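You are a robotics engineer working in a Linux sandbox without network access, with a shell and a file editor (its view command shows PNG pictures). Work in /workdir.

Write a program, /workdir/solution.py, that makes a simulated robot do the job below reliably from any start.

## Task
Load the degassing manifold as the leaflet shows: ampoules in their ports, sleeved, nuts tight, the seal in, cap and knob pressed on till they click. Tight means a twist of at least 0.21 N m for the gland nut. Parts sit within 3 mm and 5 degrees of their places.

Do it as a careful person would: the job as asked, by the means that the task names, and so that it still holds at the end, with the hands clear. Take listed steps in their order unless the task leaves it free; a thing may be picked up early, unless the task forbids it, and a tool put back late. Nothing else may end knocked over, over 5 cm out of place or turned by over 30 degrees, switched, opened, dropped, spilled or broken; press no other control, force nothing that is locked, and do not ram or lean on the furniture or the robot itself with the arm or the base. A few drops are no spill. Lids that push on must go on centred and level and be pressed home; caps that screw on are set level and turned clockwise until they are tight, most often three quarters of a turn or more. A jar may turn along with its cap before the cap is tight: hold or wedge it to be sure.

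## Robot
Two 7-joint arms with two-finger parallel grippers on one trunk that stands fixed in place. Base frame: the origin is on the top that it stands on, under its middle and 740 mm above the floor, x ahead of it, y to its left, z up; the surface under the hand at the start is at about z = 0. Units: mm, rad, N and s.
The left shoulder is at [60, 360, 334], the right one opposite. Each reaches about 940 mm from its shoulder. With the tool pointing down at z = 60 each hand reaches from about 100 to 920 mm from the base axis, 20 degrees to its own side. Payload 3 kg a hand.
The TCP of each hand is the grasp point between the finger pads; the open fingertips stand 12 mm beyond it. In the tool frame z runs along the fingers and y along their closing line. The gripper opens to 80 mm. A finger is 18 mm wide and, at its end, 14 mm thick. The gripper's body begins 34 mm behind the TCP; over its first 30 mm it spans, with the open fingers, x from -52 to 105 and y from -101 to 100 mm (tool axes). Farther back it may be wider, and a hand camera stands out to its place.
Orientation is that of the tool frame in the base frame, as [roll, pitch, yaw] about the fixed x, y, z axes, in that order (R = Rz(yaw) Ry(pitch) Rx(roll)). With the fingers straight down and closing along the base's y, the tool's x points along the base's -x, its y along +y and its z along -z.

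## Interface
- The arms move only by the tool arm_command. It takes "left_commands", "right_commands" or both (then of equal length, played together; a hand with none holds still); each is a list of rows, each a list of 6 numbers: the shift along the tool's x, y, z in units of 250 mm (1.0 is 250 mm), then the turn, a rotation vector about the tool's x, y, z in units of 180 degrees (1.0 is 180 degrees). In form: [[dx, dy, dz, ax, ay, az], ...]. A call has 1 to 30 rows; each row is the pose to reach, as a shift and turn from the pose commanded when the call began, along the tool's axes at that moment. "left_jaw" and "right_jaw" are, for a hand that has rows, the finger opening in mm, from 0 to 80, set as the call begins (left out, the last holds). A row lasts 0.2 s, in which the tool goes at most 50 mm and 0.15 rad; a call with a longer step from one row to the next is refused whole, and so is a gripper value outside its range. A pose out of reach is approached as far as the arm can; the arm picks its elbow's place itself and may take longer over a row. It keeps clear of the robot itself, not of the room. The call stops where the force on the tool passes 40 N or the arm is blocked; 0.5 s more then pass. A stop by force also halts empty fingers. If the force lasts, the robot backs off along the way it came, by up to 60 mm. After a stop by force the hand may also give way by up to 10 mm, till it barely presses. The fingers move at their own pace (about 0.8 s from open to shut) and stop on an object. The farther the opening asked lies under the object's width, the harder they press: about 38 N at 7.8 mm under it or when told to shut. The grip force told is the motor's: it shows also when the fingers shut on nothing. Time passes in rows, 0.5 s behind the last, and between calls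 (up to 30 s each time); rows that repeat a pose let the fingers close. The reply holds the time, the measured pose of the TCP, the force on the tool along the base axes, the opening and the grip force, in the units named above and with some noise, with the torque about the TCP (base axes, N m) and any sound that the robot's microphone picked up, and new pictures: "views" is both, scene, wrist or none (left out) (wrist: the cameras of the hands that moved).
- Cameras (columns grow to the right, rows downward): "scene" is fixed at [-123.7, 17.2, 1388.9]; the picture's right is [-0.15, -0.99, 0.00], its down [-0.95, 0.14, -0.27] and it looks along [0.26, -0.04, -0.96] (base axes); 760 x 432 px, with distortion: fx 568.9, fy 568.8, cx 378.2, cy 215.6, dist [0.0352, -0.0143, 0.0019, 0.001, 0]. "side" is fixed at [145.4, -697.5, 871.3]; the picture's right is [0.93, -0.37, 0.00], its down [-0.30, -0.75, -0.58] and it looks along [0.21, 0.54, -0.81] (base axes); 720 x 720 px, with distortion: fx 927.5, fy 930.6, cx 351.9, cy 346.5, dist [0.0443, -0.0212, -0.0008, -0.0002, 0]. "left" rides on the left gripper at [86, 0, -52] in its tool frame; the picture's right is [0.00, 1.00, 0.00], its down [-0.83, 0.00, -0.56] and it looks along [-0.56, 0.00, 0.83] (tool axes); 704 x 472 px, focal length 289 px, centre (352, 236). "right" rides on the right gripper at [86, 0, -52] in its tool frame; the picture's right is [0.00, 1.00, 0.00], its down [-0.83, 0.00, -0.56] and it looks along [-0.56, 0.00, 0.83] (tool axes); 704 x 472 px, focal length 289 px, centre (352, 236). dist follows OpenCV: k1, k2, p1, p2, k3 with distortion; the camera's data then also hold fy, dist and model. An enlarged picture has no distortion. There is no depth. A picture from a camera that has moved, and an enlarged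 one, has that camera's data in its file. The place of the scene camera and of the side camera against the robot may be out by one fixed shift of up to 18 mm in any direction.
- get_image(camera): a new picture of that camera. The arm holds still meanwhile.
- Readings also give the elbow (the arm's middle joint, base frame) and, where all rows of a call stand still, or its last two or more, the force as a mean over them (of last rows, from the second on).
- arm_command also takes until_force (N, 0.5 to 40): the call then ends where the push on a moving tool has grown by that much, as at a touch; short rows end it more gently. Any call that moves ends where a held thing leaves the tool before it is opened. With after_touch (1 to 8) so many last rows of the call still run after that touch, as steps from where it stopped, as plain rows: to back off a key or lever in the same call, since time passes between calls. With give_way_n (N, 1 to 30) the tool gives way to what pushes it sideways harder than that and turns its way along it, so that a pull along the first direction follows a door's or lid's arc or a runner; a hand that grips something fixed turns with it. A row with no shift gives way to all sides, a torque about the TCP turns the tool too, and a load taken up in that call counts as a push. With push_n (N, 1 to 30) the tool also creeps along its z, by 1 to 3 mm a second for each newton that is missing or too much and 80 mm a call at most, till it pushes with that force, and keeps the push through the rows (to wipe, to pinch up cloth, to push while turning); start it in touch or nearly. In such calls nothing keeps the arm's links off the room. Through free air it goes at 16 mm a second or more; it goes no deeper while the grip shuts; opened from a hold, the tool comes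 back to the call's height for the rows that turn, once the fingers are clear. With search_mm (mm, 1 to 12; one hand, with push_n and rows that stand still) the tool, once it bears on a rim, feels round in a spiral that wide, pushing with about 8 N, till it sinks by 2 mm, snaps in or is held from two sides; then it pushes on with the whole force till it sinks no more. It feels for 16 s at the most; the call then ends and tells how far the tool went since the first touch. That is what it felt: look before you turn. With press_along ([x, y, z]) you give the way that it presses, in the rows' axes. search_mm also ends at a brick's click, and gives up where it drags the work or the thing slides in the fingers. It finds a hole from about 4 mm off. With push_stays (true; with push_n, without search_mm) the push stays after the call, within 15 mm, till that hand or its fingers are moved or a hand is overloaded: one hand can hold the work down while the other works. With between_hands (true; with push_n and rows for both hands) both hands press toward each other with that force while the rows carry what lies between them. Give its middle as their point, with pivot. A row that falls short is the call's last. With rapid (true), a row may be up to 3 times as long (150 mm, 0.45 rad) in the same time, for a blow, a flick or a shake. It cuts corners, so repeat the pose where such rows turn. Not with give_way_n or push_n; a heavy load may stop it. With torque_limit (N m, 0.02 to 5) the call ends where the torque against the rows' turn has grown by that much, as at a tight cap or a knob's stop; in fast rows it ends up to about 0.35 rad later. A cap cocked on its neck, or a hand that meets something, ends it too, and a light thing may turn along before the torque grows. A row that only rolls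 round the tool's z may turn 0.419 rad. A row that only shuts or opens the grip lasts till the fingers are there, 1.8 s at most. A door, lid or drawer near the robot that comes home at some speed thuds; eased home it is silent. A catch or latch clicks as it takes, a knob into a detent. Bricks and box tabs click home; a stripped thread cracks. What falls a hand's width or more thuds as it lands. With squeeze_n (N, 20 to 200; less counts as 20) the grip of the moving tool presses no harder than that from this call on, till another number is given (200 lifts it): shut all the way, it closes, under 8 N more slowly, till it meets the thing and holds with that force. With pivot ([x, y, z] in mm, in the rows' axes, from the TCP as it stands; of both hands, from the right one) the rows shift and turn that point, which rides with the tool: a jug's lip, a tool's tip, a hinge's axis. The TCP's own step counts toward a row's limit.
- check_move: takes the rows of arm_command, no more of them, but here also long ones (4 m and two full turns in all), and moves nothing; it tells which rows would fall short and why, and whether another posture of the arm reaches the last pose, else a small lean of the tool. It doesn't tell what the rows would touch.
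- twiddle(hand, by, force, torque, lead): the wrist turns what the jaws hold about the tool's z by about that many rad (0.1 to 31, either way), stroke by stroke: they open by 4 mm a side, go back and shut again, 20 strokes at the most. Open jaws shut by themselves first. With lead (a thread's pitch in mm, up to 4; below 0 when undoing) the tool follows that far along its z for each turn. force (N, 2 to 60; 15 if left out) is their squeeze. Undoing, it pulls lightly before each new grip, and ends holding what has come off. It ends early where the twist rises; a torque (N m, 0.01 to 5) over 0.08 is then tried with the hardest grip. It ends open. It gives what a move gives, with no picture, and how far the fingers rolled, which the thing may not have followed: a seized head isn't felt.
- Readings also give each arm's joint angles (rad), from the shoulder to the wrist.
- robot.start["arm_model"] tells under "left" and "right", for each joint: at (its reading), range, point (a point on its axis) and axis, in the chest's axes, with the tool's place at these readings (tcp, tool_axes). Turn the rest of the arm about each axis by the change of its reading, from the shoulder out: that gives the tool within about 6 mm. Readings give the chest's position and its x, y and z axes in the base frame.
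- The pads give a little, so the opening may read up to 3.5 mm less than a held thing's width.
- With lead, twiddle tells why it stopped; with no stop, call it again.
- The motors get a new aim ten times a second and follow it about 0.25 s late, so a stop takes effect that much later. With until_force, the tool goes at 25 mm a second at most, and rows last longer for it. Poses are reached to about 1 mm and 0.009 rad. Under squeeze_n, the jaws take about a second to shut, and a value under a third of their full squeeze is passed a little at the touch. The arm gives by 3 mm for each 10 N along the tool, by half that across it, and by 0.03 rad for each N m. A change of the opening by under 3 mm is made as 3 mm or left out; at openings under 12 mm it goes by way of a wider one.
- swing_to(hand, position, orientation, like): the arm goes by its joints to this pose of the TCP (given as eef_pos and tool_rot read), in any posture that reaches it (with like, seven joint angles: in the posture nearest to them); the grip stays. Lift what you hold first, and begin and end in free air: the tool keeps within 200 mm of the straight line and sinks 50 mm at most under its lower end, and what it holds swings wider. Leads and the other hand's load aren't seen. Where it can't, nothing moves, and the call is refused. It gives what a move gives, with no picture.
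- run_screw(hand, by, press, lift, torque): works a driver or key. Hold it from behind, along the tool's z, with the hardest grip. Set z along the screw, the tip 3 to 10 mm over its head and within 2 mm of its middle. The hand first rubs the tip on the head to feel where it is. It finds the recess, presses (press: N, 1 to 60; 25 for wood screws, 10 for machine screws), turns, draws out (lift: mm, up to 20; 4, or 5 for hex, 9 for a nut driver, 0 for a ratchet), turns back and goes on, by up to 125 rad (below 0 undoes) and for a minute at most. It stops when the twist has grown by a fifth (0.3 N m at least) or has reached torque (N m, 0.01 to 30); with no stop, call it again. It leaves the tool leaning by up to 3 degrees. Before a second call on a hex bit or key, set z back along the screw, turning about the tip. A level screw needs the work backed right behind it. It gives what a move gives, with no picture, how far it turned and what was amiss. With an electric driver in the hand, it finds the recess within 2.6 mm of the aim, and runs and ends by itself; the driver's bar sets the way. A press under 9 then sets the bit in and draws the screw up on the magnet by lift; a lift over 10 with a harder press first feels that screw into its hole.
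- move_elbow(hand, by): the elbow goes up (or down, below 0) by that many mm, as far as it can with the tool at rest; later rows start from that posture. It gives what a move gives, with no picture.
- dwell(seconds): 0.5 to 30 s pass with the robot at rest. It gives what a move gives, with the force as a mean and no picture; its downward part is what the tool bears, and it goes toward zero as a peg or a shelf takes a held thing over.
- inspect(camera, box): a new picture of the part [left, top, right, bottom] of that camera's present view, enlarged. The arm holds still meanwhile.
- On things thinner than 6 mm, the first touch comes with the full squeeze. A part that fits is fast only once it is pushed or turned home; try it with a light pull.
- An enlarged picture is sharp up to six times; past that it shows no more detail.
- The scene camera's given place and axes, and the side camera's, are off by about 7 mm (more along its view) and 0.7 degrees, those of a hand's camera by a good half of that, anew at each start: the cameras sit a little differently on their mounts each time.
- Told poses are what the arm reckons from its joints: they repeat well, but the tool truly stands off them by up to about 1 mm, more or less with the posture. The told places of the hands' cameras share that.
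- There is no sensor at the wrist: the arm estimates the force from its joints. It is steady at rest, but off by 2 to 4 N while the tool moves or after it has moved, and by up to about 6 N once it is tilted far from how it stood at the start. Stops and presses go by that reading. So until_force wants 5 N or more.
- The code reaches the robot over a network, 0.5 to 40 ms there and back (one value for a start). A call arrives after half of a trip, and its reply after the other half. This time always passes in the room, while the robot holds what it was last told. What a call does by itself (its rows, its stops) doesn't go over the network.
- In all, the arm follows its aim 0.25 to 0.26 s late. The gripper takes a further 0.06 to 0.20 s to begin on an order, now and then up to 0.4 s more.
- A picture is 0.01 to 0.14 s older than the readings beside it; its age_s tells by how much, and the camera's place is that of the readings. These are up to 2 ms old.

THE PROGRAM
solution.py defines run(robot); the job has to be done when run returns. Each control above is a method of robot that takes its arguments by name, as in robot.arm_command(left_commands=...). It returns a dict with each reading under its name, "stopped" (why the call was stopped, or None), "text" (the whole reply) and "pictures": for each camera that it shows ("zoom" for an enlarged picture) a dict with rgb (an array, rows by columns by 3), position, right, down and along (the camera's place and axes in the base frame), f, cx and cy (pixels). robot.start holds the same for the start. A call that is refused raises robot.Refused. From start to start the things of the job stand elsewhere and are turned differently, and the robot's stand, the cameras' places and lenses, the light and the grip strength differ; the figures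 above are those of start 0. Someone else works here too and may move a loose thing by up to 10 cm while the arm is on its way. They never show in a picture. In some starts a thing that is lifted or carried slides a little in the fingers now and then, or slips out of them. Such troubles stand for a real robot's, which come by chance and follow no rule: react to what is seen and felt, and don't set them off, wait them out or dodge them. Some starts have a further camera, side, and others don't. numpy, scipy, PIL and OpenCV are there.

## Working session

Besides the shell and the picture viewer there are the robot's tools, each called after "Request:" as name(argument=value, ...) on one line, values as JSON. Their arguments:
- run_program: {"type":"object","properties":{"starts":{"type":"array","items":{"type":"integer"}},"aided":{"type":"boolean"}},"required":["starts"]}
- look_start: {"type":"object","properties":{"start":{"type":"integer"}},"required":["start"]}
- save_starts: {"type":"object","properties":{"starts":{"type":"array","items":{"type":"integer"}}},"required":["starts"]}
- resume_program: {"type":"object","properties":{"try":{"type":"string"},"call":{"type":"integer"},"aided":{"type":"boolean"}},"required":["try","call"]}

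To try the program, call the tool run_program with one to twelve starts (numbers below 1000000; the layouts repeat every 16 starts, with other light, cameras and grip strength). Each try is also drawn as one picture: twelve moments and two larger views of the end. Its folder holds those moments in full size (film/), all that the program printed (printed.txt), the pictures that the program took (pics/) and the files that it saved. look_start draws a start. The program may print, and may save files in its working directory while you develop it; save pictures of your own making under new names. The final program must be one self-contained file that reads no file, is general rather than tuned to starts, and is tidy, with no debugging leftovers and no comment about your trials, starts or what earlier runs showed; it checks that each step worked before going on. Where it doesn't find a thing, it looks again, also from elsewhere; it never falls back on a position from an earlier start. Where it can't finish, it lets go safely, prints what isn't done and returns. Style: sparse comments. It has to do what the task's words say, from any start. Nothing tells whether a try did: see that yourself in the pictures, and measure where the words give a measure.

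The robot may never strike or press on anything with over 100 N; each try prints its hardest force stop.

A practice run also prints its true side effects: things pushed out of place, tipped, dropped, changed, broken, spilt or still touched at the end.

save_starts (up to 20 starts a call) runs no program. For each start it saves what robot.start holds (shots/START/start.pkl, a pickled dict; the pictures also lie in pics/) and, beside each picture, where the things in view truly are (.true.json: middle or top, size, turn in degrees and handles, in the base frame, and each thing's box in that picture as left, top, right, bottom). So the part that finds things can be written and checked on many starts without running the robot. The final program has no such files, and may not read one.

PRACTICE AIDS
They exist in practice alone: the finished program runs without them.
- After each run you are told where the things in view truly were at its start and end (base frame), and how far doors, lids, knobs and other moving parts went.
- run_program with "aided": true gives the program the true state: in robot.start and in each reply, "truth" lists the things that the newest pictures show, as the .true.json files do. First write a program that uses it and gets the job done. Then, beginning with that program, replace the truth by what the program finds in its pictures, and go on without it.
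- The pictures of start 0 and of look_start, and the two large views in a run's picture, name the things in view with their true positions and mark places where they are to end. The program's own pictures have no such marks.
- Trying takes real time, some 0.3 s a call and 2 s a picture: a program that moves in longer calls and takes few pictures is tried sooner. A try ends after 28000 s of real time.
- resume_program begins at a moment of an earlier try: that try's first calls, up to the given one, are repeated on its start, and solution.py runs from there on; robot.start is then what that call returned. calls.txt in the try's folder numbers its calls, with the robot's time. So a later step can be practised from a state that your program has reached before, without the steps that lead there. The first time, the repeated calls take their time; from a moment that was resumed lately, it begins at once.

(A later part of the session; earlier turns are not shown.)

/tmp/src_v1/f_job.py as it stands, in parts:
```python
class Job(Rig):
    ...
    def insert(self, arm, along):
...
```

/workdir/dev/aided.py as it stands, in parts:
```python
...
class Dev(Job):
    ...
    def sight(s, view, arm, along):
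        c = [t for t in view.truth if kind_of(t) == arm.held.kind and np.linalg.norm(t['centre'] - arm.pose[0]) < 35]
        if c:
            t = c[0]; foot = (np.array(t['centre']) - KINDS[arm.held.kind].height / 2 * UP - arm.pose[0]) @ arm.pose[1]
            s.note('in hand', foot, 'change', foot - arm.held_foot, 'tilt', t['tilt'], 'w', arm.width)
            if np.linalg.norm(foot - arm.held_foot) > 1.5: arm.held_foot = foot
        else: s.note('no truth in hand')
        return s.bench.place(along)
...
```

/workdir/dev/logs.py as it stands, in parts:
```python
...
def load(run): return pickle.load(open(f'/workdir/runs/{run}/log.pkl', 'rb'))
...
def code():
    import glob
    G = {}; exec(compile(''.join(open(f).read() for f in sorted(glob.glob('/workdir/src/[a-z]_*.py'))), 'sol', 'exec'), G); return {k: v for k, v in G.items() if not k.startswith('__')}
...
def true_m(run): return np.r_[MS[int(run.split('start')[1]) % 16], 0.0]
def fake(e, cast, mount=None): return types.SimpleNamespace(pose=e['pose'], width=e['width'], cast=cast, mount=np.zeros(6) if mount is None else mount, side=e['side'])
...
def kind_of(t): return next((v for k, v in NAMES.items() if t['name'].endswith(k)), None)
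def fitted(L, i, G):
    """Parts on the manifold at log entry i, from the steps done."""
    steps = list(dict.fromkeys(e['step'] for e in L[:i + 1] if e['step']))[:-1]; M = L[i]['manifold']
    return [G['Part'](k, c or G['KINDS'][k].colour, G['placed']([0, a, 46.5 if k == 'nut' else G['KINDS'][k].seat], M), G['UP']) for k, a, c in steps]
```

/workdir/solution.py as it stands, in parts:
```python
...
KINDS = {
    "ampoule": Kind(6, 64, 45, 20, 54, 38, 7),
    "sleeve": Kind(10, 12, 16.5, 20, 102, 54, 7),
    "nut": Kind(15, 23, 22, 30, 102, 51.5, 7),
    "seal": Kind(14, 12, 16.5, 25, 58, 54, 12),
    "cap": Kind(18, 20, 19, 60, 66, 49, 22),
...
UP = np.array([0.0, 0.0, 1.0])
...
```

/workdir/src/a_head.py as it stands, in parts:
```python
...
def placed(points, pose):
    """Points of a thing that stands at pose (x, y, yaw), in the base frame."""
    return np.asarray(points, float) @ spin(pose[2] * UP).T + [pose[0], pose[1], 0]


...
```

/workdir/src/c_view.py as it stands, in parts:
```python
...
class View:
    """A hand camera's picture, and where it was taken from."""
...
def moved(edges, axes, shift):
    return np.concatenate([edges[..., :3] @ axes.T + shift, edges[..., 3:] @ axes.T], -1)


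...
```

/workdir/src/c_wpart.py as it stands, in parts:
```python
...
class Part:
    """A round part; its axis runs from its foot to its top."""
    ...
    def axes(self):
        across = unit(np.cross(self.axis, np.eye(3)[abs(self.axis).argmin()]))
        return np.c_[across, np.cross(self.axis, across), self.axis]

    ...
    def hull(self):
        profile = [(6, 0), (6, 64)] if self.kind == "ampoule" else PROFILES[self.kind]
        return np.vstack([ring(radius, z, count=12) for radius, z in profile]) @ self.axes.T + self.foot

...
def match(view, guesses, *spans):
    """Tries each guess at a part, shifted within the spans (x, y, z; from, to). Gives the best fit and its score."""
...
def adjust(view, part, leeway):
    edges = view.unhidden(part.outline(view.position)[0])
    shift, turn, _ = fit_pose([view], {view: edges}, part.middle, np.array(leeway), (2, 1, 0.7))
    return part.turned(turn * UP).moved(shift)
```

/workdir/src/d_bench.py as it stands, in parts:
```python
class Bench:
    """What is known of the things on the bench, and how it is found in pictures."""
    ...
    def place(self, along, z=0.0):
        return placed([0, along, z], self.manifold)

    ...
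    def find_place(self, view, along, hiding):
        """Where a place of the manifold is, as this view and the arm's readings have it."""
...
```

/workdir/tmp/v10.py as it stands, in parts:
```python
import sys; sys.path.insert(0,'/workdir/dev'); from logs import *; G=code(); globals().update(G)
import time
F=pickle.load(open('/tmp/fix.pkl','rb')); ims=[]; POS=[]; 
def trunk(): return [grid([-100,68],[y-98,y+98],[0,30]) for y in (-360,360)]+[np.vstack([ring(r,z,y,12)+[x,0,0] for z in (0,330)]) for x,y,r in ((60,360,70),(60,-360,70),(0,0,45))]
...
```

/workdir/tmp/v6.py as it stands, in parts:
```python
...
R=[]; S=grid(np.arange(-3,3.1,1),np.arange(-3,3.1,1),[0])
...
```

```bash
cd /workdir; cat > tmp/v11.py <<'E'
import sys; sys.path.insert(0,'/workdir/dev'); from logs import *; G=code(); globals().update(G)
import time
F=pickle.load(open('/tmp/fix.pkl','rb')); R={}; ims=[]
def sight(view, part):
    rough, score = match(view, [part], (-3, 3), (-3, 3), (-17, 4))
    return rough, score
for r in RUNS[int(sys.argv[1])::2]:
    L=load(r); cast,mount,M,rack,leaf=F[r]
    for i,e in enumerate(L):
        if e['by']!='insert' or not e['held']: continue
        k,along,c=e['step']; c=c or KINDS[k].colour
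        b=Bench(); b.manifold,b.rack,b.leaflet=M,rack,leaf; b.fitted=fitted(L,i,G)
        b.fitted=[replace(p,foot=b.place(min(FITTINGS,key=lambda a:np.linalg.norm(b.place(a)[:2]-p.foot[:2])),p.foot[2])) for p in b.fitted]
        v=View(e['pic'],fake(e,cast[e['side']],mount[e['side']])); tcp,axes=e['pose']
        T=[t for t in e['truth'] if kind_of(t)==k and np.linalg.norm(t['centre']-tcp)<45]
        if not T: print('no truth',r,i); continue
        foot=np.array(T[0]['centre'])-KINDS[k].height/2*UP
        nominal=Part(k,c,tcp+axes@[np.random.normal(0,1),0,KINDS[k].grip],UP)
        t0=time.time()
        xs=[nominal.moved(d*axes[:,0]) for d in np.arange(-3,3.1,1)]
        p,score=match(v,xs,(0,0),(0,0),(-17,4))
        slid=abs(p.foot[2]-nominal.foot[2])>3
        if not slid: p=match(v,[nominal.moved(d*axes[:,0]) for d in np.arange(-4,4.1,0.5)],(0,0),(0,0),(0,0))[0]
        p=adjust(v,p,(2,2,2 if slid else 0.5,0))
        inhand=(p.foot-tcp)@axes; true_in=(foot-tcp)@axes
        try: pl=b.find_place(v,along,[p.hull()])
        except Mishap: print('place not seen',r,i,k); pl=b.place(along)
        tp=placed([0,along,0],true_m(r))
        # resulting miss = (place error) - (held error)
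        ph=tcp+axes@(inhand*[1,0,1])
        miss=(pl-tp)-(ph-foot); miss2=(pl-tp)-(p.foot-foot); miss3=(b.place(along)-tp)-(ph-foot)
        R.setdefault(k,[]).append(np.r_[score,inhand-true_in,pl-tp,np.hypot(*miss[:2]),np.hypot(*miss2[:2]),np.hypot(*miss3[:2]),miss[2],time.time()-t0])
        if slid or abs(true_in[2]-KINDS[k].grip)>3 or np.hypot(*miss[:2])>1.2 or score<0.6: print(r,i,k,'slid',slid,true_in,inhand,round(score,2),miss,pl-tp)
for k in R:
    a=np.array(R[k]); print(k,len(a),'score',np.percentile(a[:,0],[0,50]),'in',a[:,1:4].mean(0),a[:,1:4].std(0),'place',a[:,4:7].mean(0),a[:,4:7].std(0),'\n   miss y0',np.percentile(a[:,7],[50,90,100]),'yfree',np.percentile(a[:,8],[50,90,100]),'noplace',np.percentile(a[:,9],[50,90,100]),'z',a[:,10].mean().round(2),a[:,10].std().round(2),'t',a[:,11].mean().round(2))
E
(python3 tmp/v11.py 0 > /tmp/o0.txt 2>&1 &) ; python3 tmp/v11.py 1 > /tmp/o1.txt 2>&1; sleep 5; cat /tmp/o0.txt /tmp/o1.txt
```

```text
015_start0 16 ampoule slid True [-0.35  0.05 50.  ] [ 0.82  0.02 49.42] 0.41 [ 0.41 -2.3  -1.73] [ 0.06 -1.19 -1.15]
015_start0 19 ampoule slid True [ 0.03 -0.02 49.4 ] [ 0.9   0.04 49.47] 0.4 [ 0.15 -1.84 -1.03] [-0.06 -1.   -1.11]
015_start0 22 ampoule slid True [-0.3   0.15 50.2 ] [ 0.67  0.05 49.62] 0.42 [ 0.06 -1.86 -1.69] [-0.34 -0.97 -1.11]
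015_start0 25 ampoule slid True [ 0.65  0.19 49.8 ] [ 1.7   0.02 49.4 ] 0.4 [ 0.1  -1.89 -1.49] [-0.36 -0.93 -1.08]
015_start0 28 sleeve slid False [ 0.09  0.27 16.4 ] [ 0.73  0.23 16.11] 0.43 [-0.37  0.8  -0.74] [ 0.05  0.25 -0.45]
015_start0 31 sleeve slid False [-0.11  0.34 16.5 ] [ 0.46  0.18 16.1 ] 0.47 [-0.51  0.46 -1.05] [ 0.07  0.13 -0.65]
015_start0 34 sleeve slid False [ 0.26  0.07 16.5 ] [ 0.82  0.25 16.14] 0.45 [-0.31  0.58 -0.68] [ 0.04  0.12 -0.32]
015_start0 37 sleeve slid False [ 0.4   0.56 16.5 ] [ 0.46 -0.07 16.17] 0.5 [ 0.24 -1.1  -1.47] [-0.29 -0.89 -1.14]
015_start0 40 nut slid False [ 0.14  0.11 22.6 ] [ 1.38  0.01 20.25] 0.38 [-0.54 -1.73 -2.87] [-0.34 -0.5  -0.53]
015_start0 43 nut slid False [ 0.46  0.3  21.2 ] [ 1.5   0.07 20.25] 0.45 [ 0.46 -1.77 -2.17] [-0.1  -0.85 -1.22]
015_start0 46 nut slid False [ 0.08 -0.23 21.5 ] [ 1.71 -0.14 20.11] 0.39 [-0.58 -1.98 -2.32] [ 0.06 -0.47 -0.93]
015_start0 50 nut slid False [ 0.4   0.59 22.2 ] [ 1.91 -0.05 20.14] 0.42 [ 0.23 -2.27 -3.37] [-0.36 -0.76 -1.31]
015_start0 53 seal slid False [ 0.09 -0.16 16.6 ] [-0.36  0.13 16.41] 0.52 [-0.07  0.33 -0.84] [-0.34  0.73 -0.65]
015_start0 56 cap slid False [ 0.02 -0.19 18.8 ] [ 2.47  0.   16.06] 0.58 [-1.49 -2.36 -3.14] [-0.1  -0.33 -0.4 ]
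015_start0 59 knob slid False [ 0.46 -0.24 17.9 ] [ 2.36 -0.49 16.23] 0.58 [-1.34  1.79 -2.35] [-0.16  0.28 -0.68]
015_start8 15 ampoule slid True [ 0.52  0.11 62.9 ] [ 1.86 -0.17 61.28] 0.57 [ 0.47  0.96 -1.71] [-0.1  -0.24 -0.08]
015_start8 18 ampoule slid True [ 0.76  0.14 50.  ] [ 1.03 -0.15 49.5 ] 0.4 [-0.05  0.34 -0.21] [-0.07  0.04  0.3 ]
015_start8 21 ampoule slid True [-0.27 -0.1  50.2 ] [ 0.87 -0.12 49.67] 0.41 [ 0.66  0.82 -0.62] [-0.   -0.12 -0.09]
015_start8 24 ampoule slid True [-0.27  0.16 49.3 ] [ 1.3  -0.09 48.81] 0.41 [ 0.87  1.28 -0.66] [ 0.22 -0.16 -0.17]
015_start8 27 sleeve slid False [ 1.16  0.3  16.8 ] [ 1.24 -0.06 16.14] 0.52 [ 0.04 -0.01 -0.71] [ 0.35 -0.02 -0.06]
015_start8 30 sleeve slid False [ 0.05 -0.08 16.1 ] [ 0.22 -0.1  16.13] 0.53 [ 0.36  0.2  -0.45] [ 0.38  0.01 -0.48]
015_start8 33 sleeve slid False [ 0.04 -0.06 16.6 ] [ 0.18 -0.06 16.12] 0.46 [ 0.29  0.08 -0.43] [ 0.34 -0.06  0.05]
015_start8 36 sleeve slid False [-0.92  0.64 15.5 ] [-1.05 -0.09 15.93] 0.43 [-0.64  0.15  0.08] [-0.02 -0.06 -0.35]
015_start8 39 nut slid False [ 1.02  0.46 21.6 ] [ 1.85  0.02 20.26] 0.48 [-0.46  0.52 -1.62] [ 0.19 -0.17 -0.29]
015_start8 42 nut slid False [-0.35  0.34 22.3 ] [ 1.25  0.   20.2 ] 0.46 [ 0.19 -2.51 -3.34] [-0.14 -0.9  -1.24]
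015_start8 45 nut slid False [ 0.15  0.06 21.4 ] [ 0.58 -0.08 20.16] 0.42 [-0.4  -1.13 -1.55] [-0.35 -0.71 -0.31]
015_start8 48 nut slid False [ 0.65 -0.07 22.7 ] [ 2.61 -0.05 20.23] 0.45 [-0.91 -2.36 -2.79] [-0.33 -0.49 -0.32]
015_start8 51 seal slid False [-0.13  0.15 16.3 ] [-1.79 -0.19 16.39] 0.59 [ 0.04 -0.2  -1.22] [ 0.74 -1.7  -1.32]
015_start8 54 cap slid False [-0.97  0.14 19.3 ] [ 1.65 -0.11 16.04] 0.57 [-0.73  2.46 -3.15] [ 0.09 -0.04  0.11]
015_start8 57 knob slid False [ 0.16  0.29 17.6 ] [-0.4   0.01 16.33] 0.47 [-0.18 -0.57 -2.17] [-0.61 -1.03 -0.9 ]
019_start17 18 ampoule slid False [ 0.56  0.26 45.  ] [ 0.83 -0.03 44.9 ] 0.38 [ 0.63  0.31 -0.45] [ 0.53 -0.05 -0.36]
019_start17 21 ampoule slid False [-0.01  0.51 45.7 ] [ 0.96 -0.1  44.97] 0.39 [ 0.51  0.83 -0.53] [ 0.47 -0.27  0.2 ]
019_start17 24 ampoule slid False [ 0.67 -0.14 45.2 ] [ 1.33  0.05 45.05] 0.38 [ 0.39  0.49 -0.36] [ 0.08 -0.11 -0.22]
019_start17 27 ampoule slid False [-0.09  0.26 44.4 ] [ 0.32  0.12 44.9 ] 0.39 [-0.36 -0.76  0.16] [-0.1  -1.17 -0.34]
019_start17 30 sleeve slid False [ 0.32 -0.1  15.8 ] [ 0.88  0.03 16.1 ] 0.48 [-0.22  0.38 -0.47] [-0.03 -0.15 -0.78]
019_start17 33 sleeve slid False [ 0.04 -0.27 16.4 ] [ 0.48 -0.04 16.12] 0.55 [ 0.03  0.27 -0.88] [ 0.15 -0.24 -0.6 ]
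019_start17 36 sleeve slid False [-1.92  0.02 16.3 ] [-1.1  -0.08 16.07] 0.43 [ 0.51  0.73 -0.69] [ 0.11  0.01 -0.46]
019_start17 39 sleeve slid False [-0.29  0.3  16.8 ] [ 0.29  0.21 16.16] 0.42 [-0.21 -1.02 -1.83] [-0.35 -0.39 -1.18]
019_start17 42 nut slid False [-0.13  0.18 21.2 ] [ 1.8  -0.04 20.22] 0.4 [ 1.42  1.38 -1.41] [ 0.18 -0.11 -0.44]
019_start17 45 nut slid False [ 0.47  0.6  21.4 ] [ 2.8   0.11 20.05] 0.49 [ 1.66  1.91 -1.28] [ 0.42 -0.16  0.06]
019_start17 48 nut slid False [ 0.01 -0.44 22.3 ] [ 1.89  0.28 20.31] 0.41 [-0.73 -2.22 -3.3 ] [-0.29 -0.34 -1.3 ]
019_start17 51 nut slid False [-0.06  0.43 21.3 ] [ 0.68  0.31 20.15] 0.36 [-0.13 -0.81 -1.84] [-0.35  0.01 -0.69]
019_start17 58 cap slid False [-1.05 -0.38 19.5 ] [ 1.69  0.04 16.02] 0.54 [-0.92  2.62 -3.66] [ 0.12  0.05 -0.19]
019_start17 61 knob slid False [ 0.8   0.61 17.9 ] [ 1.56  0.22 16.28] 0.45 [-0.17 -1.12 -2.68] [-0.57 -0.22 -1.06]
019_start20 16 ampoule slid False [-0.34 -0.07 44.9 ] [-0.21 -0.1  44.91] 0.37 [ 0.11 -0.75 -0.85] [ 0.18 -0.62 -0.86]
019_start20 19 ampoule slid True [-0.19  0.01 55.4 ] [-0.44 -0.08 55.48] 0.39 [ 0.4  -0.44 -0.59] [ 0.39 -0.69 -0.67]
019_start20 22 ampoule slid False [ 0.45  0.02 45.1 ] [ 0.76  0.05 44.97] 0.4 [ 0.44 -1.5  -1.4 ] [ 0.42 -1.19 -1.26]
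019_start20 25 ampoule slid True [-0.5   0.23 55.  ] [-0.34  0.02 55.36] 0.39 [ 0.48 -0.98 -0.78] [ 0.25 -0.83 -1.15]
019_start20 28 sleeve slid False [ 0.07  0.31 16.5 ] [ 0.35  0.16 16.11] 0.41 [-0.39  0.27 -0.94] [-0.02  0.08 -0.54]
019_start20 31 sleeve slid False [-0.02 -0.44 16.6 ] [ 0.15  0.11 16.09] 0.52 [ 0.13  0.13 -0.76] [-0.16 -0.23 -0.24]
019_start20 34 sleeve slid False [-0.07 -0.3  16.6 ] [ 0.48  0.15 16.15] 0.53 [-0.42  0.52 -0.67] [-0.4  -0.1  -0.22]
019_start20 37 sleeve slid False [ 0.24  0.12 16.6 ] [ 0.82  0.   16.16] 0.56 [ 0.31 -1.41 -1.63] [ 0.35 -0.83 -1.19]
019_start20 40 nut slid False [ 0.05  0.02 22.6 ] [ 1.8   0.13 20.19] 0.48 [ 0.54 -2.16 -3.41] [ 0.52 -0.42 -1.  ]
019_start20 47 nut slid False [ 0.76 -0.18 21.6 ] [ 3.23  0.   20.08] 0.39 [ 0.17 -3.26 -2.88] [ 0.37 -0.8  -1.35]
019_start20 50 nut slid False [-0.1  -0.06 21.9 ] [ 1.45  0.05 20.35] 0.49 [ 1.57 -1.98 -2.56] [ 0.52 -0.84 -1.01]
019_start22 14 ampoule slid False [-0.08 -0.13 44.9 ] [ 0.1   0.06 44.84] 0.36 [ 0.32  0.26 -0.14] [ 0.45  0.09 -0.08]
019_start22 17 ampoule slid False [ 0.09  0.06 44.4 ] [ 0.34  0.15 44.83] 0.38 [-0.23  0.26  0.24] [ 0.03  0.32 -0.19]
019_start22 20 ampoule slid False [ 0.37  0.12 44.7 ] [ 0.14 -0.22 44.86] 0.38 [-0.06 -0.32 -0.52] [-0.31 -0.4  -0.68]
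019_start22 23 ampoule slid False [ 0.06  0.15 45.  ] [-0.1  -0.02 44.86] 0.39 [-0.08 -0.71 -0.91] [-0.3  -0.78 -0.77]
019_start22 26 sleeve slid False [-0.04  0.16 16.5 ] [-0.65 -0.05 16.04] 0.5 [ 0.22  0.06 -1.21] [-0.23 -0.4  -0.75]
019_start22 31 sleeve slid False [-0.34 -0.05 17.  ] [ 0.48 -0.01 16.15] 0.48 [-0.19  0.84 -1.54] [ 0.17  0.1  -0.7 ]
019_start25 18 ampoule slid False [ 0.41 -0.05 45.2 ] [ 0.94  0.2  44.89] 0.37 [ 0.24  0.81 -0.55] [ 0.05  0.3  -0.25]
019_start25 21 ampoule slid False [-0.49  0.33 45.  ] [-0.02 -0.06 44.89] 0.36 [-0.34  0.88 -0.2 ] [-0.02  0.41 -0.09]
019_start25 24 ampoule slid False [-0.07  0.05 44.7 ] [ 0.01 -0.08 44.88] 0.39 [ 0.13  0.27 -0.3 ] [ 0.11  0.18 -0.47]
019_start25 27 ampoule slid False [-0.33 -0.37 45.3 ] [-0.33  0.02 44.89] 0.37 [ 0.7   0.13 -0.72] [ 0.33  0.14 -0.31]
019_start25 30 sleeve slid False [-0.03  0.11 16.4 ] [ 0.3   0.08 16.09] 0.41 [-0.1   0.54 -0.81] [ 0.16  0.31 -0.5 ]
019_start25 34 sleeve slid False [ 0.48  0.09 16.3 ] [ 0.5   0.13 16.11] 0.41 [-0.18 -0.04 -0.36] [-0.1  -0.02 -0.17]
019_start25 38 sleeve slid False [ 0.33 -0.3  15.6 ] [-0.35  0.09 16.06] 0.5 [ 0.48 -0.17 -0.08] [-0.12  0.26 -0.54]
019_start25 42 sleeve slid False [-0.9  -0.47 16.5 ] [-0.68  0.12 16.11] 0.48 [ 0.28  0.61 -0.93] [-0.02  0.19 -0.54]
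019_start25 45 nut slid False [ 0.27  0.05 22.3 ] [ 1.75  0.08 20.32] 0.46 [-0.61  1.64 -2.07] [ 0.17  0.38 -0.09]
019_start25 48 nut slid False [ 0.11 -0.32 21.6 ] [ 0.98  0.14 20.32] 0.46 [-0.17  1.37 -1.64] [-0.03  0.46 -0.36]
019_start25 51 nut slid False [-0.09  0.05 21.3 ] [ 1.67 -0.01 20.24] 0.47 [-0.76  1.89 -1.58] [ 0.17  0.39 -0.51]
019_start25 54 nut slid False [-0.14  0.47 21.7 ] [ 1.05  0.07 20.3 ] 0.5 [-0.58  1.59 -2.08] [ 0.42  0.79 -0.67]
019_start25 60 cap slid False [-0.19 -0.07 18.9 ] [ 1.71  0.08 16.03] 0.53 [-1.03  1.5  -1.56] [-0.15 -0.19  1.32]
019_start25 63 knob slid False [-0.14  0.21 17.8 ] [ 0.68  0.09 16.25] 0.55 [ 0.51  0.74 -1.53] [0.07 0.02 0.02]
019_start28 19 ampoule slid False [-0.31  0.09 44.9 ] [-2.12  0.06 44.91] 0.38 [-0.02 -0.84  0.03] [0.96 0.68 0.02]
019_start28 22 ampoule slid False [-0.21  0.92 43.8 ] [-1.54 -0.18 44.91] 0.38 [-0.64 -0.2   0.86] [ 0.82  0.49 -0.25]
019_start28 25 ampoule slid False [-0.51  0.5  45.6 ] [-0.69 -0.07 44.84] 0.41 [ 0.65  0.66 -0.9 ] [ 1.13  0.44 -0.14]
019_start28 28 ampoule slid False [-0.69  0.22 44.7 ] [-1.97  0.15 44.91] 0.39 [ 0.13 -0.4  -0.21] [ 0.68  0.76 -0.42]
019_start28 31 sleeve slid False [ 0.14  0.3  16.6 ] [-0.57 -0.19 16.09] 0.51 [ 0.66  0.09 -0.98] [ 0.56  0.85 -0.47]
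019_start28 34 sleeve slid False [ 0.13  0.38 16.5 ] [-0.13 -0.17 16.13] 0.46 [ 0.52 -0.06 -0.84] [ 0.72  0.36 -0.48]
019_start28 37 sleeve slid False [-0.12 -0.21 16.2 ] [ 0.23  0.1  16.15] 0.51 [ 0.81 -1.23 -1.07] [ 0.82 -0.81 -1.02]
019_start28 40 sleeve slid False [-0.18  0.04 16.5 ] [ 0.06  0.13 16.12] 0.43 [ 0.55 -0.93 -1.32] [ 0.51 -0.68 -0.94]
019_start28 43 nut slid False [-1.32  0.29 22.  ] [ 1.87 -0.22 20.14] 0.44 [-1.26  3.27 -2.38] [ 0.58  0.65 -0.52]
019_start28 46 nut slid False [-0.28  0.76 22.3 ] [ 1.6  -0.36 20.19] 0.39 [-0.32  1.8  -1.86] [0.91 0.17 0.25]
019_start28 49 nut slid False [-0.23  1.15 22.2 ] [ 2.15 -0.27 20.17] 0.42 [-0.88  2.38 -1.87] [0.85 0.38 0.16]
019_start28 52 nut slid False [ 0.21 -0.49 22.3 ] [ 2.89  0.21 20.1 ] 0.49 [-0.05 -3.8  -3.12] [ 0.44 -1.13 -0.91]
019_start28 58 cap slid False [-1.02  0.45 19.8 ] [ 1.28 -0.17 16.04] 0.6 [ 0.78  3.1  -3.41] [0.6  0.77 0.35]
019_start28 61 knob slid False [-0.08  0.3  17.6 ] [ 0.33 -0.17 16.33] 0.58 [-0.43  1.09 -1.85] [-0.04  0.78 -0.58]
019_start30 17 ampoule slid False [-0.05 -0.12 45.  ] [ 0.18 -0.01 44.86] 0.36 [-0.35 -1.   -0.9 ] [-0.17 -0.81 -0.77]
019_start30 20 ampoule slid False [ 0.15  0.34 44.4 ] [ 0.55  0.11 44.9 ] 0.36 [-0.44 -0.66  0.42] [-0.54 -0.15 -0.08]
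019_start30 23 ampoule slid False [-0.53  0.47 44.8 ] [ 0.25  0.01 44.87] 0.38 [-0.17 -0.99 -0.17] [-0.42 -0.11 -0.24]
019_start30 26 ampoule slid False [-0.07  0.2  45.  ] [ 1.15 -0.04 44.93] 0.38 [-0.87 -1.28 -0.73] [-0.43 -0.12 -0.65]
019_start30 29 sleeve slid False [-0.24  0.71 16.2 ] [ 0.18 -0.02 16.14] 0.62 [-0.14 -1.21 -0.58] [-0.55 -0.49 -0.53]
019_start30 35 sleeve slid False [ 0.07 -0.12 16.6 ] [ 0.72 -0.02 16.19] 0.59 [-0.7  -0.4  -0.62] [-0.16 -0.04 -0.2 ]
019_start30 38 sleeve slid False [ 1.08  0.06 16.3 ] [ 1.16 -0.02 16.18] 0.6 [-0.49 -0.86 -1.23] [-0.5  -0.76 -1.11]
019_start30 41 sleeve slid False [ 0.15  0.37 16.6 ] [ 0.86 -0.06 16.15] 0.62 [-0.77 -1.19 -1.78] [-0.73 -0.38 -1.33]
019_start30 44 nut slid False [ 0.07 -0.11 21.8 ] [ 0.95 -0.04 20.17] 0.41 [-0.91 -1.49 -2.39] [-0.58 -0.68 -0.76]
019_start30 47 nut slid False [ 0.8  -0.06 21.7 ] [ 3.17  0.03 20.27] 0.42 [-0.33 -2.82 -2.03] [-0.27 -0.46 -0.6 ]
019_start30 51 nut slid False [ 0.15  0.3  22.6 ] [ 1.89  0.01 20.16] 0.38 [-0.79 -2.25 -3.49] [-0.63 -0.48 -1.06]
ampoule 32 score [0.36 0.39] in [ 0.32 -0.15 -0.13] [0.75 0.28 0.48] place [ 0.12 -0.25 -0.45] [0.41 0.56 0.42] 
   miss y0 [0.84 1.82 2.34] yfree [0.87 1.82 2.34] noplace [0.83 1.33 1.88] z -0.58 0.6 t 0.09
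sleeve 30 score [0.41 0.49] in [ 0.26 -0.06 -0.29] [0.41 0.35 0.29] place [ 0.04 -0.13 -0.6 ] [0.36 0.4  0.35] 
   miss y0 [0.67 1.24 1.47] yfree [0.69 1.25 1.47] noplace [0.65 1.12 1.24] z -0.89 0.46 t 0.1
nut 26 score [0.36 0.43] in [ 1.66 -0.15 -1.7 ] [0.65 0.46 0.47] place [ 0.08 -0.27 -0.65] [0.42 0.52 0.46] 
   miss y0 [2.15 3.06 3.8 ] yfree [2.13 3.06 3.81] noplace [1.74 2.57 2.96] z -2.35 0.68 t 0.1
seal 5 score [0.52 0.67] in [-1.26 -0.22  0.06] [0.99 0.32 0.26] place [ 0.34  0.15 -0.94] [0.9  0.97 0.23] 
   miss y0 [0.34 0.84 1.11] yfree [0.37 0.86 1.1 ] noplace [1.46 2.6  2.95] z -0.88 0.24 t 0.1
cap 5 score [0.53 0.57] in [ 2.4  -0.02 -3.22] [0.29 0.37 0.38] place [0.11 0.05 0.24] [0.27 0.38 0.6 ] 
   miss y0 [2.78 3.03 3.19] yfree [2.79 3.04 3.2 ] noplace [2.23 2.41 2.48] z -2.98 0.74 t 0.1
knob 5 score [0.45 0.55] in [ 0.67 -0.3  -1.48] [0.79 0.12 0.17] place [-0.26 -0.04 -0.64] [0.28 0.6  0.37] 
   miss y0 [1.13 1.81 2.23] yfree [1.13 1.81 2.22] noplace [0.81 1.89 2.24] z -2.12 0.4 t 0.11
015_start3 15 ampoule slid True [-0.86  0.01 50.  ] [ 0.9  -0.1  49.55] 0.38 [-1.15  1.45 -0.8 ] [ 0.1   0.21 -0.36]
015_start3 18 ampoule slid True [-0.25  0.34 49.8 ] [ 0.48 -0.15 49.45] 0.39 [-0.28  0.09 -0.32] [ 0.38 -0.37  0.03]
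015_start3 21 ampoule slid True [ 0.21 -0.01 49.2 ] [ 1.25 -0.26 49.04] 0.4 [-0.38  1.23 -0.27] [ 0.36  0.49 -0.1 ]
015_start3 24 ampoule slid True [-0.22  0.15 50.  ] [ 0.74 -0.17 49.67] 0.38 [-0.1   1.11 -0.62] [ 0.3   0.22 -0.29]
015_start3 27 sleeve slid False [ 0.3   0.29 16.6 ] [ 0.57 -0.12 16.03] 0.35 [-0.06  0.47 -0.64] [ 0.29  0.29 -0.08]
015_start3 30 sleeve slid False [ 0.93  0.53 16.7 ] [ 0.88 -0.22 16.19] 0.49 [-0.31  0.28 -0.77] [ 0.12  0.59 -0.26]
015_start3 33 sleeve slid False [ 0.14 -0.64 17.5 ] [ 1.4  -0.1  15.97] 0.4 [ 0.17  1.72 -1.83] [ 0.24  0.31 -0.3 ]
015_start3 36 sleeve slid False [-0.77  0.04 16.5 ] [ 0.32  0.19 16.15] 0.49 [-0.35 -1.16 -1.66] [-0.11 -0.09 -1.31]
015_start3 39 nut slid False [-0.26  0.07 21.2 ] [ 2.25  0.17 20.16] 0.47 [ 0.1  -2.44 -2.55] [ 0.03  0.07 -1.52]
015_start3 42 nut slid False [ 0.3  -0.26 22.5 ] [ 3.96  0.21 20.16] 0.43 [-0.41 -3.98 -3.66] [-0.14 -0.32 -1.33]
015_start3 47 nut slid False [-0.9   0.37 21.7 ] [ 1.75  0.19 20.22] 0.44 [ 0.09 -2.8  -2.83] [-0.28 -0.16 -1.35]
015_start3 50 nut slid False [-0.67 -0.63 22.1 ] [ 0.27  0.26 20.39] 0.42 [ 0.7  -1.17 -2.92] [ 0.49 -0.06 -1.21]
015_start3 53 seal slid False [-1.28  0.42 16.5 ] [-1.24 -0.25 16.42] 0.51 [-0.2   0.24 -0.39] [ 0.21  0.31 -0.31]
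015_start3 56 cap slid False [ 0.01  0.02 19.2 ] [ 2.09 -0.29 16.02] 0.59 [ 1.27  2.69 -3.02] [0.25 0.88 0.16]
015_start3 59 knob slid False [-0.27 -0.21 17.9 ] [ 0.16  0.17 16.33] 0.49 [-0.47 -0.69 -2.54] [-0.16 -0.33 -0.98]
019_start18 20 ampoule slid False [-0.09 -0.16 44.4 ] [ 0.43  0.   44.87] 0.39 [0.07 0.03 0.22] [-0.47  0.06 -0.25]
019_start18 23 ampoule slid False [ 0.22 -0.05 45.3 ] [ 0.37  0.01 44.89] 0.38 [-0.06  0.21 -0.39] [-0.21  0.19  0.02]
019_start18 26 ampoule slid False [ 0.25 -0.31 44.4 ] [ 0.45  0.14 44.88] 0.39 [-0.02  0.09  0.13] [-0.38  0.08 -0.35]
019_start18 29 ampoule slid False [ 0.03 -0.43 44.2 ] [ 0.08  0.23 44.89] 0.37 [-0.19 -0.32  0.5 ] [-0.53 -0.06 -0.19]
019_start18 35 sleeve slid False [ 0.66 -0.57 16.2 ] [ 0.32  0.25 16.06] 0.33 [ 0.5  -0.05 -0.43] [-0.16 -0.04 -0.28]
019_start18 38 sleeve slid False [ 0.82  0.52 16.7 ] [ 0.86  0.19 16.05] 0.42 [-0.45 -0.08 -0.77] [ 0.03  0.15 -0.13]
019_start18 41 sleeve slid False [ 0.1 -0.3 16.2] [ 0.02  0.2  16.1 ] 0.44 [ 0.2  -0.06 -0.59] [-0.1  -0.14 -0.49]
019_start18 44 sleeve slid False [-0.01 -0.29 16.5 ] [ 0.46 -0.09 16.18] 0.5 [-0.23 -0.92 -1.16] [ 0.17 -0.54 -0.84]
019_start18 47 nut slid False [ 0.28 -0.13 22.4 ] [ 3.31  0.19 20.1 ] 0.43 [-1.47  2.82 -3.01] [-0.07  0.12 -0.71]
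019_start18 50 nut slid False [-0.84 -0.19 22.2 ] [ 0.82  0.16 20.25] 0.5 [-0.64  1.16 -2.15] [ 0.02 -0.37 -0.2 ]
019_start18 54 nut slid False [ 0.09 -0.12 21.9 ] [ 2.2   0.07 20.13] 0.54 [-0.82  2.19 -2.51] [ 0.13  0.31 -0.73]
019_start18 57 nut slid False [-0.13  0.23 22.1 ] [ 1.03 -0.14 20.12] 0.37 [-0.39 -1.52 -2.71] [-0.32 -0.34 -0.72]
019_start18 64 cap slid False [ 1.15 -0.62 19.2 ] [ 2.26  0.2  16.04] 0.57 [-0.93  1.75 -3.96] [-0.58  0.53 -0.79]
019_start18 67 knob slid False [-0.29 -0.14 17.9 ] [ 0.62  0.17 16.36] 0.56 [-0.3   1.03 -2.  ] [-0.2   0.1  -0.46]
019_start21 14 ampoule slid False [ 0.43  1.13 45.6 ] [ 1.07  0.06 44.92] 0.38 [-0.78  0.88 -0.83] [ 0.52  0.89 -0.16]
019_start21 17 ampoule slid False [-0.18  0.25 45.1 ] [ 0.43  0.05 44.88] 0.37 [ 0.43  1.35 -0.51] [ 0.83  0.82 -0.29]
019_start21 20 ampoule slid False [ 0.27 -0.11 44.8 ] [ 1.11  0.03 44.87] 0.39 [0.47 1.33 0.23] [0.8  0.55 0.16]
019_start21 23 ampoule slid False [ 0.31  0.32 44.4 ] [ 0.07 -0.06 44.87] 0.37 [ 0.63  0.58 -0.07] [ 0.88  0.89 -0.54]
019_start21 26 sleeve slid False [-0.25  0.04 16.6 ] [ 0.25  0.03 16.06] 0.42 [ 0.33  1.31 -0.91] [ 0.49  0.83 -0.38]
019_start21 29 sleeve slid False [ 0.44  0.55 17.2 ] [ 0.88 -0.1  16.19] 0.49 [ 0.12  1.12 -1.13] [ 0.82  1.01 -0.13]
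019_start21 34 sleeve slid False [ 0.12 -0.15 15.9 ] [ 0.37 -0.23 16.12] 0.32 [-0.03 -1.15 -1.43] [-0.03 -0.86 -1.65]
019_start21 37 sleeve slid False [ 0.17 -0.01 15.8 ] [ 0.34 -0.17 16.16] 0.43 [-0.37 -0.87 -0.73] [-0.36 -0.7  -1.09]
019_start21 40 nut slid False [ 0.37  0.22 21.9 ] [ 2.34 -0.12 20.08] 0.47 [ 0.94  2.47 -1.6 ] [0.65 0.5  0.22]
019_start21 43 nut slid False [-0.33  0.76 22.7 ] [ 3.27 -0.08 20.08] 0.34 [-0.98  4.15 -2.84] [ 0.71  0.87 -0.23]
019_start21 48 nut slid False [-0.82 -0.39 22.4 ] [ 0.55 -0.01 20.19] 0.4 [-0.56 -1.87 -3.23] [-0.17 -0.51 -1.01]
019_start23 16 ampoule slid False [-0.16  0.52 44.9 ] [-0.34 -0.1  44.9 ] 0.37 [-0.04 -0.89 -0.52] [-0.58 -0.92 -0.53]
019_start23 19 ampoule slid False [-0.66  0.73 44.6 ] [-0.76 -0.01 44.87] 0.38 [-0.17 -1.17 -0.43] [-0.75 -0.72 -0.7 ]
019_start23 22 ampoule slid False [-0.31  0.76 45.  ] [-1.02  0.11 44.84] 0.39 [ 0.39 -0.94 -0.86] [-0.63 -1.18 -0.7 ]
019_start23 25 ampoule slid False [-0.42  0.35 45.2 ] [-0.85 -0.05 44.85] 0.38 [-0.43 -0.86 -0.86] [-0.99 -0.92 -0.51]
019_start23 28 sleeve slid False [ 0.35  0.7  16.2 ] [-0.13 -0.06 16.21] 0.58 [ 0.1  -0.56 -0.59] [-0.75 -0.63 -0.61]
019_start23 31 sleeve slid False [ 0.74  0.88 16.2 ] [ 0.25 -0.06 16.17] 0.58 [ 0.16 -0.72 -0.87] [-0.85 -0.71 -0.84]
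019_start23 34 sleeve slid False [ 0.61  0.51 16.6 ] [ 0.76  0.04 16.24] 0.57 [-0.45 -1.41 -1.26] [-0.81 -1.02 -0.91]
019_start23 38 sleeve slid False [ 0.2   0.36 16.4 ] [ 0.06 -0.   16.19] 0.57 [-0.71 -1.2  -1.35] [-1.09 -1.14 -1.14]
019_start23 41 nut slid False [ 0.25  0.36 22.6 ] [ 2.45 -0.1  20.17] 0.47 [-0.23 -3.09 -3.19] [-0.6  -0.88 -0.76]
019_start23 44 nut slid False [-0.04  0.58 21.7 ] [ 0.47  0.11 20.22] 0.47 [-0.42 -1.74 -3.03] [-0.99 -1.23 -1.55]
019_start23 48 nut slid False [ 0.69  0.88 21.5 ] [ 0.99 -0.03 20.21] 0.4 [-0.01 -1.13 -2.37] [-0.78 -0.61 -1.08]
019_start23 52 nut slid False [ 0.37  0.98 21.2 ] [ 0.19 -0.09 20.24] 0.35 [-0.05 -1.17 -1.93] [-0.99 -0.84 -0.97]
019_start23 61 cap slid True [-0.   -0.12 19.8 ] [-1.25  0.   19.2 ] 0.57 [-0.08  0.12 -0.61] [-0.6  -1.02 -0.01]
019_start23 64 knob slid False [ 1.11  0.5  18.3 ] [ 0.57  0.06 16.33] 0.46 [-0.59 -0.98 -2.92] [-1.29 -1.19 -0.95]
019_start26 28 ampoule slid False [ 0.25 -0.31 44.7 ] [ 0.92 -0.09 44.92] 0.38 [0.41 0.61 0.39] [0.84 0.01 0.17]
019_start26 31 ampoule slid False [-0.29  0.78 44.8 ] [ 0.87  0.03 44.99] 0.39 [-0.52  0.46 -0.09] [ 0.85  0.2  -0.29]
019_start26 34 ampoule slid False [-0.    0.17 45.1 ] [ 0.46 -0.11 44.89] 0.36 [ 0.02  0.57 -1.03] [ 0.46  0.37 -0.82]
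019_start26 37 ampoule slid False [-0.31 -0.03 44.4 ] [ 0.42 -0.04 44.96] 0.36 [ 0.3   1.17 -0.26] [ 0.64  0.53 -0.82]
019_start26 40 sleeve slid False [-0.19 -0.08 16.8 ] [ 0.18 -0.06 16.09] 0.41 [ 0.37  0.61 -1.19] [ 0.57  0.29 -0.48]
019_start26 44 sleeve slid False [ 0.98  0.16 16.3 ] [ 1.39 -0.01 16.14] 0.38 [ 0.38  0.83 -0.55] [ 0.73  0.55 -0.4 ]
019_start26 48 sleeve slid False [ 0.52  0.45 17.2 ] [ 0.87 -0.21 16.01] 0.33 [ 0.26  0.74 -1.75] [ 0.48  0.21 -0.56]
019_start29 13 ampoule slid False [ 0.59  0.89 44.4 ] [ 0.06 -0.05 44.91] 0.36 [-0.37 -0.17  0.74] [ 0.66 -0.15  0.23]
019_start29 16 ampoule slid False [-0.83  0.53 45.1 ] [-0.5   0.09 44.91] 0.37 [0.26 0.43 0.6 ] [ 0.55 -0.11  0.8 ]
019_start29 19 ampoule slid False [ 0.43  1.06 45.1 ] [ 0.4   0.01 44.92] 0.4 [-0.26  0.46  0.32] [ 0.67 -0.05  0.5 ]
019_start29 22 ampoule slid False [ 0.01  0.29 45.  ] [-0.05  0.05 44.86] 0.39 [0.19 0.13 0.41] [0.48 0.03 0.55]
019_start29 25 sleeve slid False [-0.37  0.81 16.8 ] [ 0.53  0.09 16.17] 0.54 [-0.35  0.89 -0.3 ] [0.67 0.23 0.33]
019_start29 28 sleeve slid False [ 1.07  0.32 15.8 ] [ 1.06  0.05 16.04] 0.53 [ 0.47 -0.19  0.33] [ 0.74 -0.01  0.09]
019_start29 31 sleeve slid False [-0.11  0.75 16.5 ] [ 0.35  0.03 16.06] 0.48 [-0.3  0.3 -0.1] [0.59 0.28 0.35]
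019_start29 34 sleeve slid False [ 0.29 -0.2  16.7 ] [ 1.06  0.01 16.12] 0.43 [ 0.24  1.03 -0.58] [0.45 0.26 0.01]
019_start29 37 nut slid False [ 0.09  0.09 21.4 ] [ 2.65  0.05 20.12] 0.45 [-0.07  2.49 -1.24] [0.67 0.04 0.05]
019_start29 40 nut slid False [ 0.3  -0.67 22.  ] [ 2.61  0.13 20.19] 0.43 [-0.56 -3.29 -3.29] [ 0.11 -0.98 -1.49]
019_start29 43 nut slid False [-0.19 -0.09 22.1 ] [ 0.93  0.07 20.22] 0.35 [-0.13 -1.97 -2.4 ] [ 0.26 -0.92 -0.52]
019_start29 46 nut slid False [-0.03  0.4  22.1 ] [ 1.5   0.08 20.25] 0.43 [ 1.16 -2.73 -3.23] [ 0.39 -1.36 -1.39]
019_start29 52 cap slid True [ 0.34 -0.19 20.  ] [-0.88  0.15 19.42] 0.55 [-0.29  0.29 -1.41] [ 0.49 -0.68 -0.82]
019_start29 55 knob slid False [ 0.28 -0.46 17.8 ] [ 0.54  0.13 16.25] 0.47 [-0.52 -1.04 -2.62] [-0.01 -0.91 -1.08]
019_start31 14 ampoule slid False [-0.09  0.14 44.8 ] [ 1.26  0.03 44.86] 0.38 [ 1.2   0.93 -0.41] [ 0.1   0.13 -0.47]
019_start31 17 ampoule slid False [ 0.08 -0.39 45.1 ] [ 1.39 -0.11 44.86] 0.4 [0.97 0.78 0.1 ] [-0.03 -0.16  0.34]
019_start31 20 ampoule slid False [ 0.56 -0.28 45.4 ] [ 0.68  0.03 44.88] 0.38 [ 0.44 -0.05 -0.49] [ 0.14 -0.    0.02]
019_start31 23 ampoule slid False [ 0.17 -0.22 45.  ] [ 0.95 -0.07 44.9 ] 0.36 [ 0.38  1.04 -0.42] [-0.04  0.34 -0.31]
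019_start31 26 sleeve slid False [-0.24 -0.19 16.3 ] [ 0.07 -0.06 16.22] 0.55 [ 0.02  0.32 -0.27] [ 0.11 -0.04 -0.19]
019_start31 29 sleeve slid False [ 0.28  0.13 16.5 ] [ 0.8   0.02 16.16] 0.5 [-0.12  0.42 -0.5 ] [-0.4  -0.04 -0.17]
019_start31 32 sleeve slid False [ 0.6  0.1 16.4] [ 0.16  0.05 16.15] 0.51 [-0.17 -0.15 -1.5 ] [-0.47 -0.48 -1.25]
019_start31 35 sleeve slid False [ 0.02 -0.38 17.  ] [ 0.36  0.04 16.16] 0.51 [-0.66 -0.84 -1.89] [-0.21 -0.61 -1.05]
019_start31 38 nut slid False [ 0.34  0.02 22.  ] [ 2.04 -0.12 20.47] 0.43 [-0.08  1.62 -1.9 ] [-0.06 -0.08 -0.38]
019_start31 41 nut slid False [-0.58 -0.12 22.1 ] [ 2.28 -0.04 20.14] 0.45 [-0.46  2.9  -2.3 ] [ 0.17  0.11 -0.34]
019_start31 44 nut slid False [ 0.08 -0.24 21.7 ] [ 2.49 -0.11 20.08] 0.45 [-0.26  2.74 -1.94] [ 0.14  0.37 -0.31]
019_start31 47 nut slid False [-0.04  0.62 21.2 ] [ 1.19  0.1  20.2 ] 0.37 [ 0.12 -1.27 -1.46] [-0.17  0.08 -0.47]
019_start31 54 cap slid False [-0.37 -0.39 18.9 ] [ 1.92 -0.14 16.02] 0.59 [ 0.01  2.81 -2.84] [0.25 0.49 0.03]
019_start31 57 knob slid False [ 0.34 -0.53 17.7 ] [ 0.46 -0.18 16.34] 0.57 [-0.03 -0.05 -1.81] [-0.55 -0.18 -0.46]
ampoule 28 score [0.36 0.38] in [ 0.43 -0.24 -0.03] [0.6  0.44 0.36] place [ 0.18  0.05 -0.17] [0.55 0.51 0.41] 
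   miss y0 [0.87 1.41 1.85] yfree [0.86 1.44 1.84] noplace [0.74 1.34 1.76] z -0.2 0.48 t 0.09
sleeve 27 score [0.32 0.49] in [ 0.26 -0.17 -0.4 ] [0.44 0.45 0.42] place [ 0.04 -0.08 -0.51] [0.52 0.55 0.5 ] 
   miss y0 [0.78 1.37 1.73] yfree [0.84 1.38 1.67] noplace [0.6  0.89 1.7 ] z -0.91 0.55 t 0.1
nut 23 score [0.34 0.43] in [ 1.88 -0.08 -1.75] [0.98 0.5  0.45] place [-0.03 -0.27 -0.78] [0.47 0.56 0.51] 
   miss y0 [2.44 3.3  4.26] yfree [2.44 3.33 4.26] noplace [2.19 2.95 3.93] z -2.54 0.63 t 0.1
seal 5 score [0.51 0.66] in [-0.96 -0.07  0.07] [0.67 0.56 0.11] place [-0.1  -0.19 -0.65] [0.49 0.69 0.28] 
   miss y0 [0.58 0.9  0.95] yfree [0.6  1.   1.04] noplace [0.79 1.52 1.73] z -0.59 0.28 t 0.1
cap 5 score [0.55 0.57] in [ 0.6   0.25 -2.08] [1.55 0.36 1.22] place [-0.04  0.04 -0.29] [0.46 0.75 0.43] 
   miss y0 [1.98 2.91 2.98] yfree [2.05 2.92 3.02] noplace [1.2  2.28 2.41] z -2.37 1.2 t 0.1
knob 5 score [0.46 0.49] in [ 0.24  0.24 -1.6 ] [0.47 0.35 0.2 ] place [-0.44 -0.5  -0.79] [0.46 0.48 0.27] 
   miss y0 [1.07 1.16 1.17] yfree [1.08 1.18 1.2 ] noplace [0.39 1.2  1.23] z -2.38 0.41 t 0.1
```

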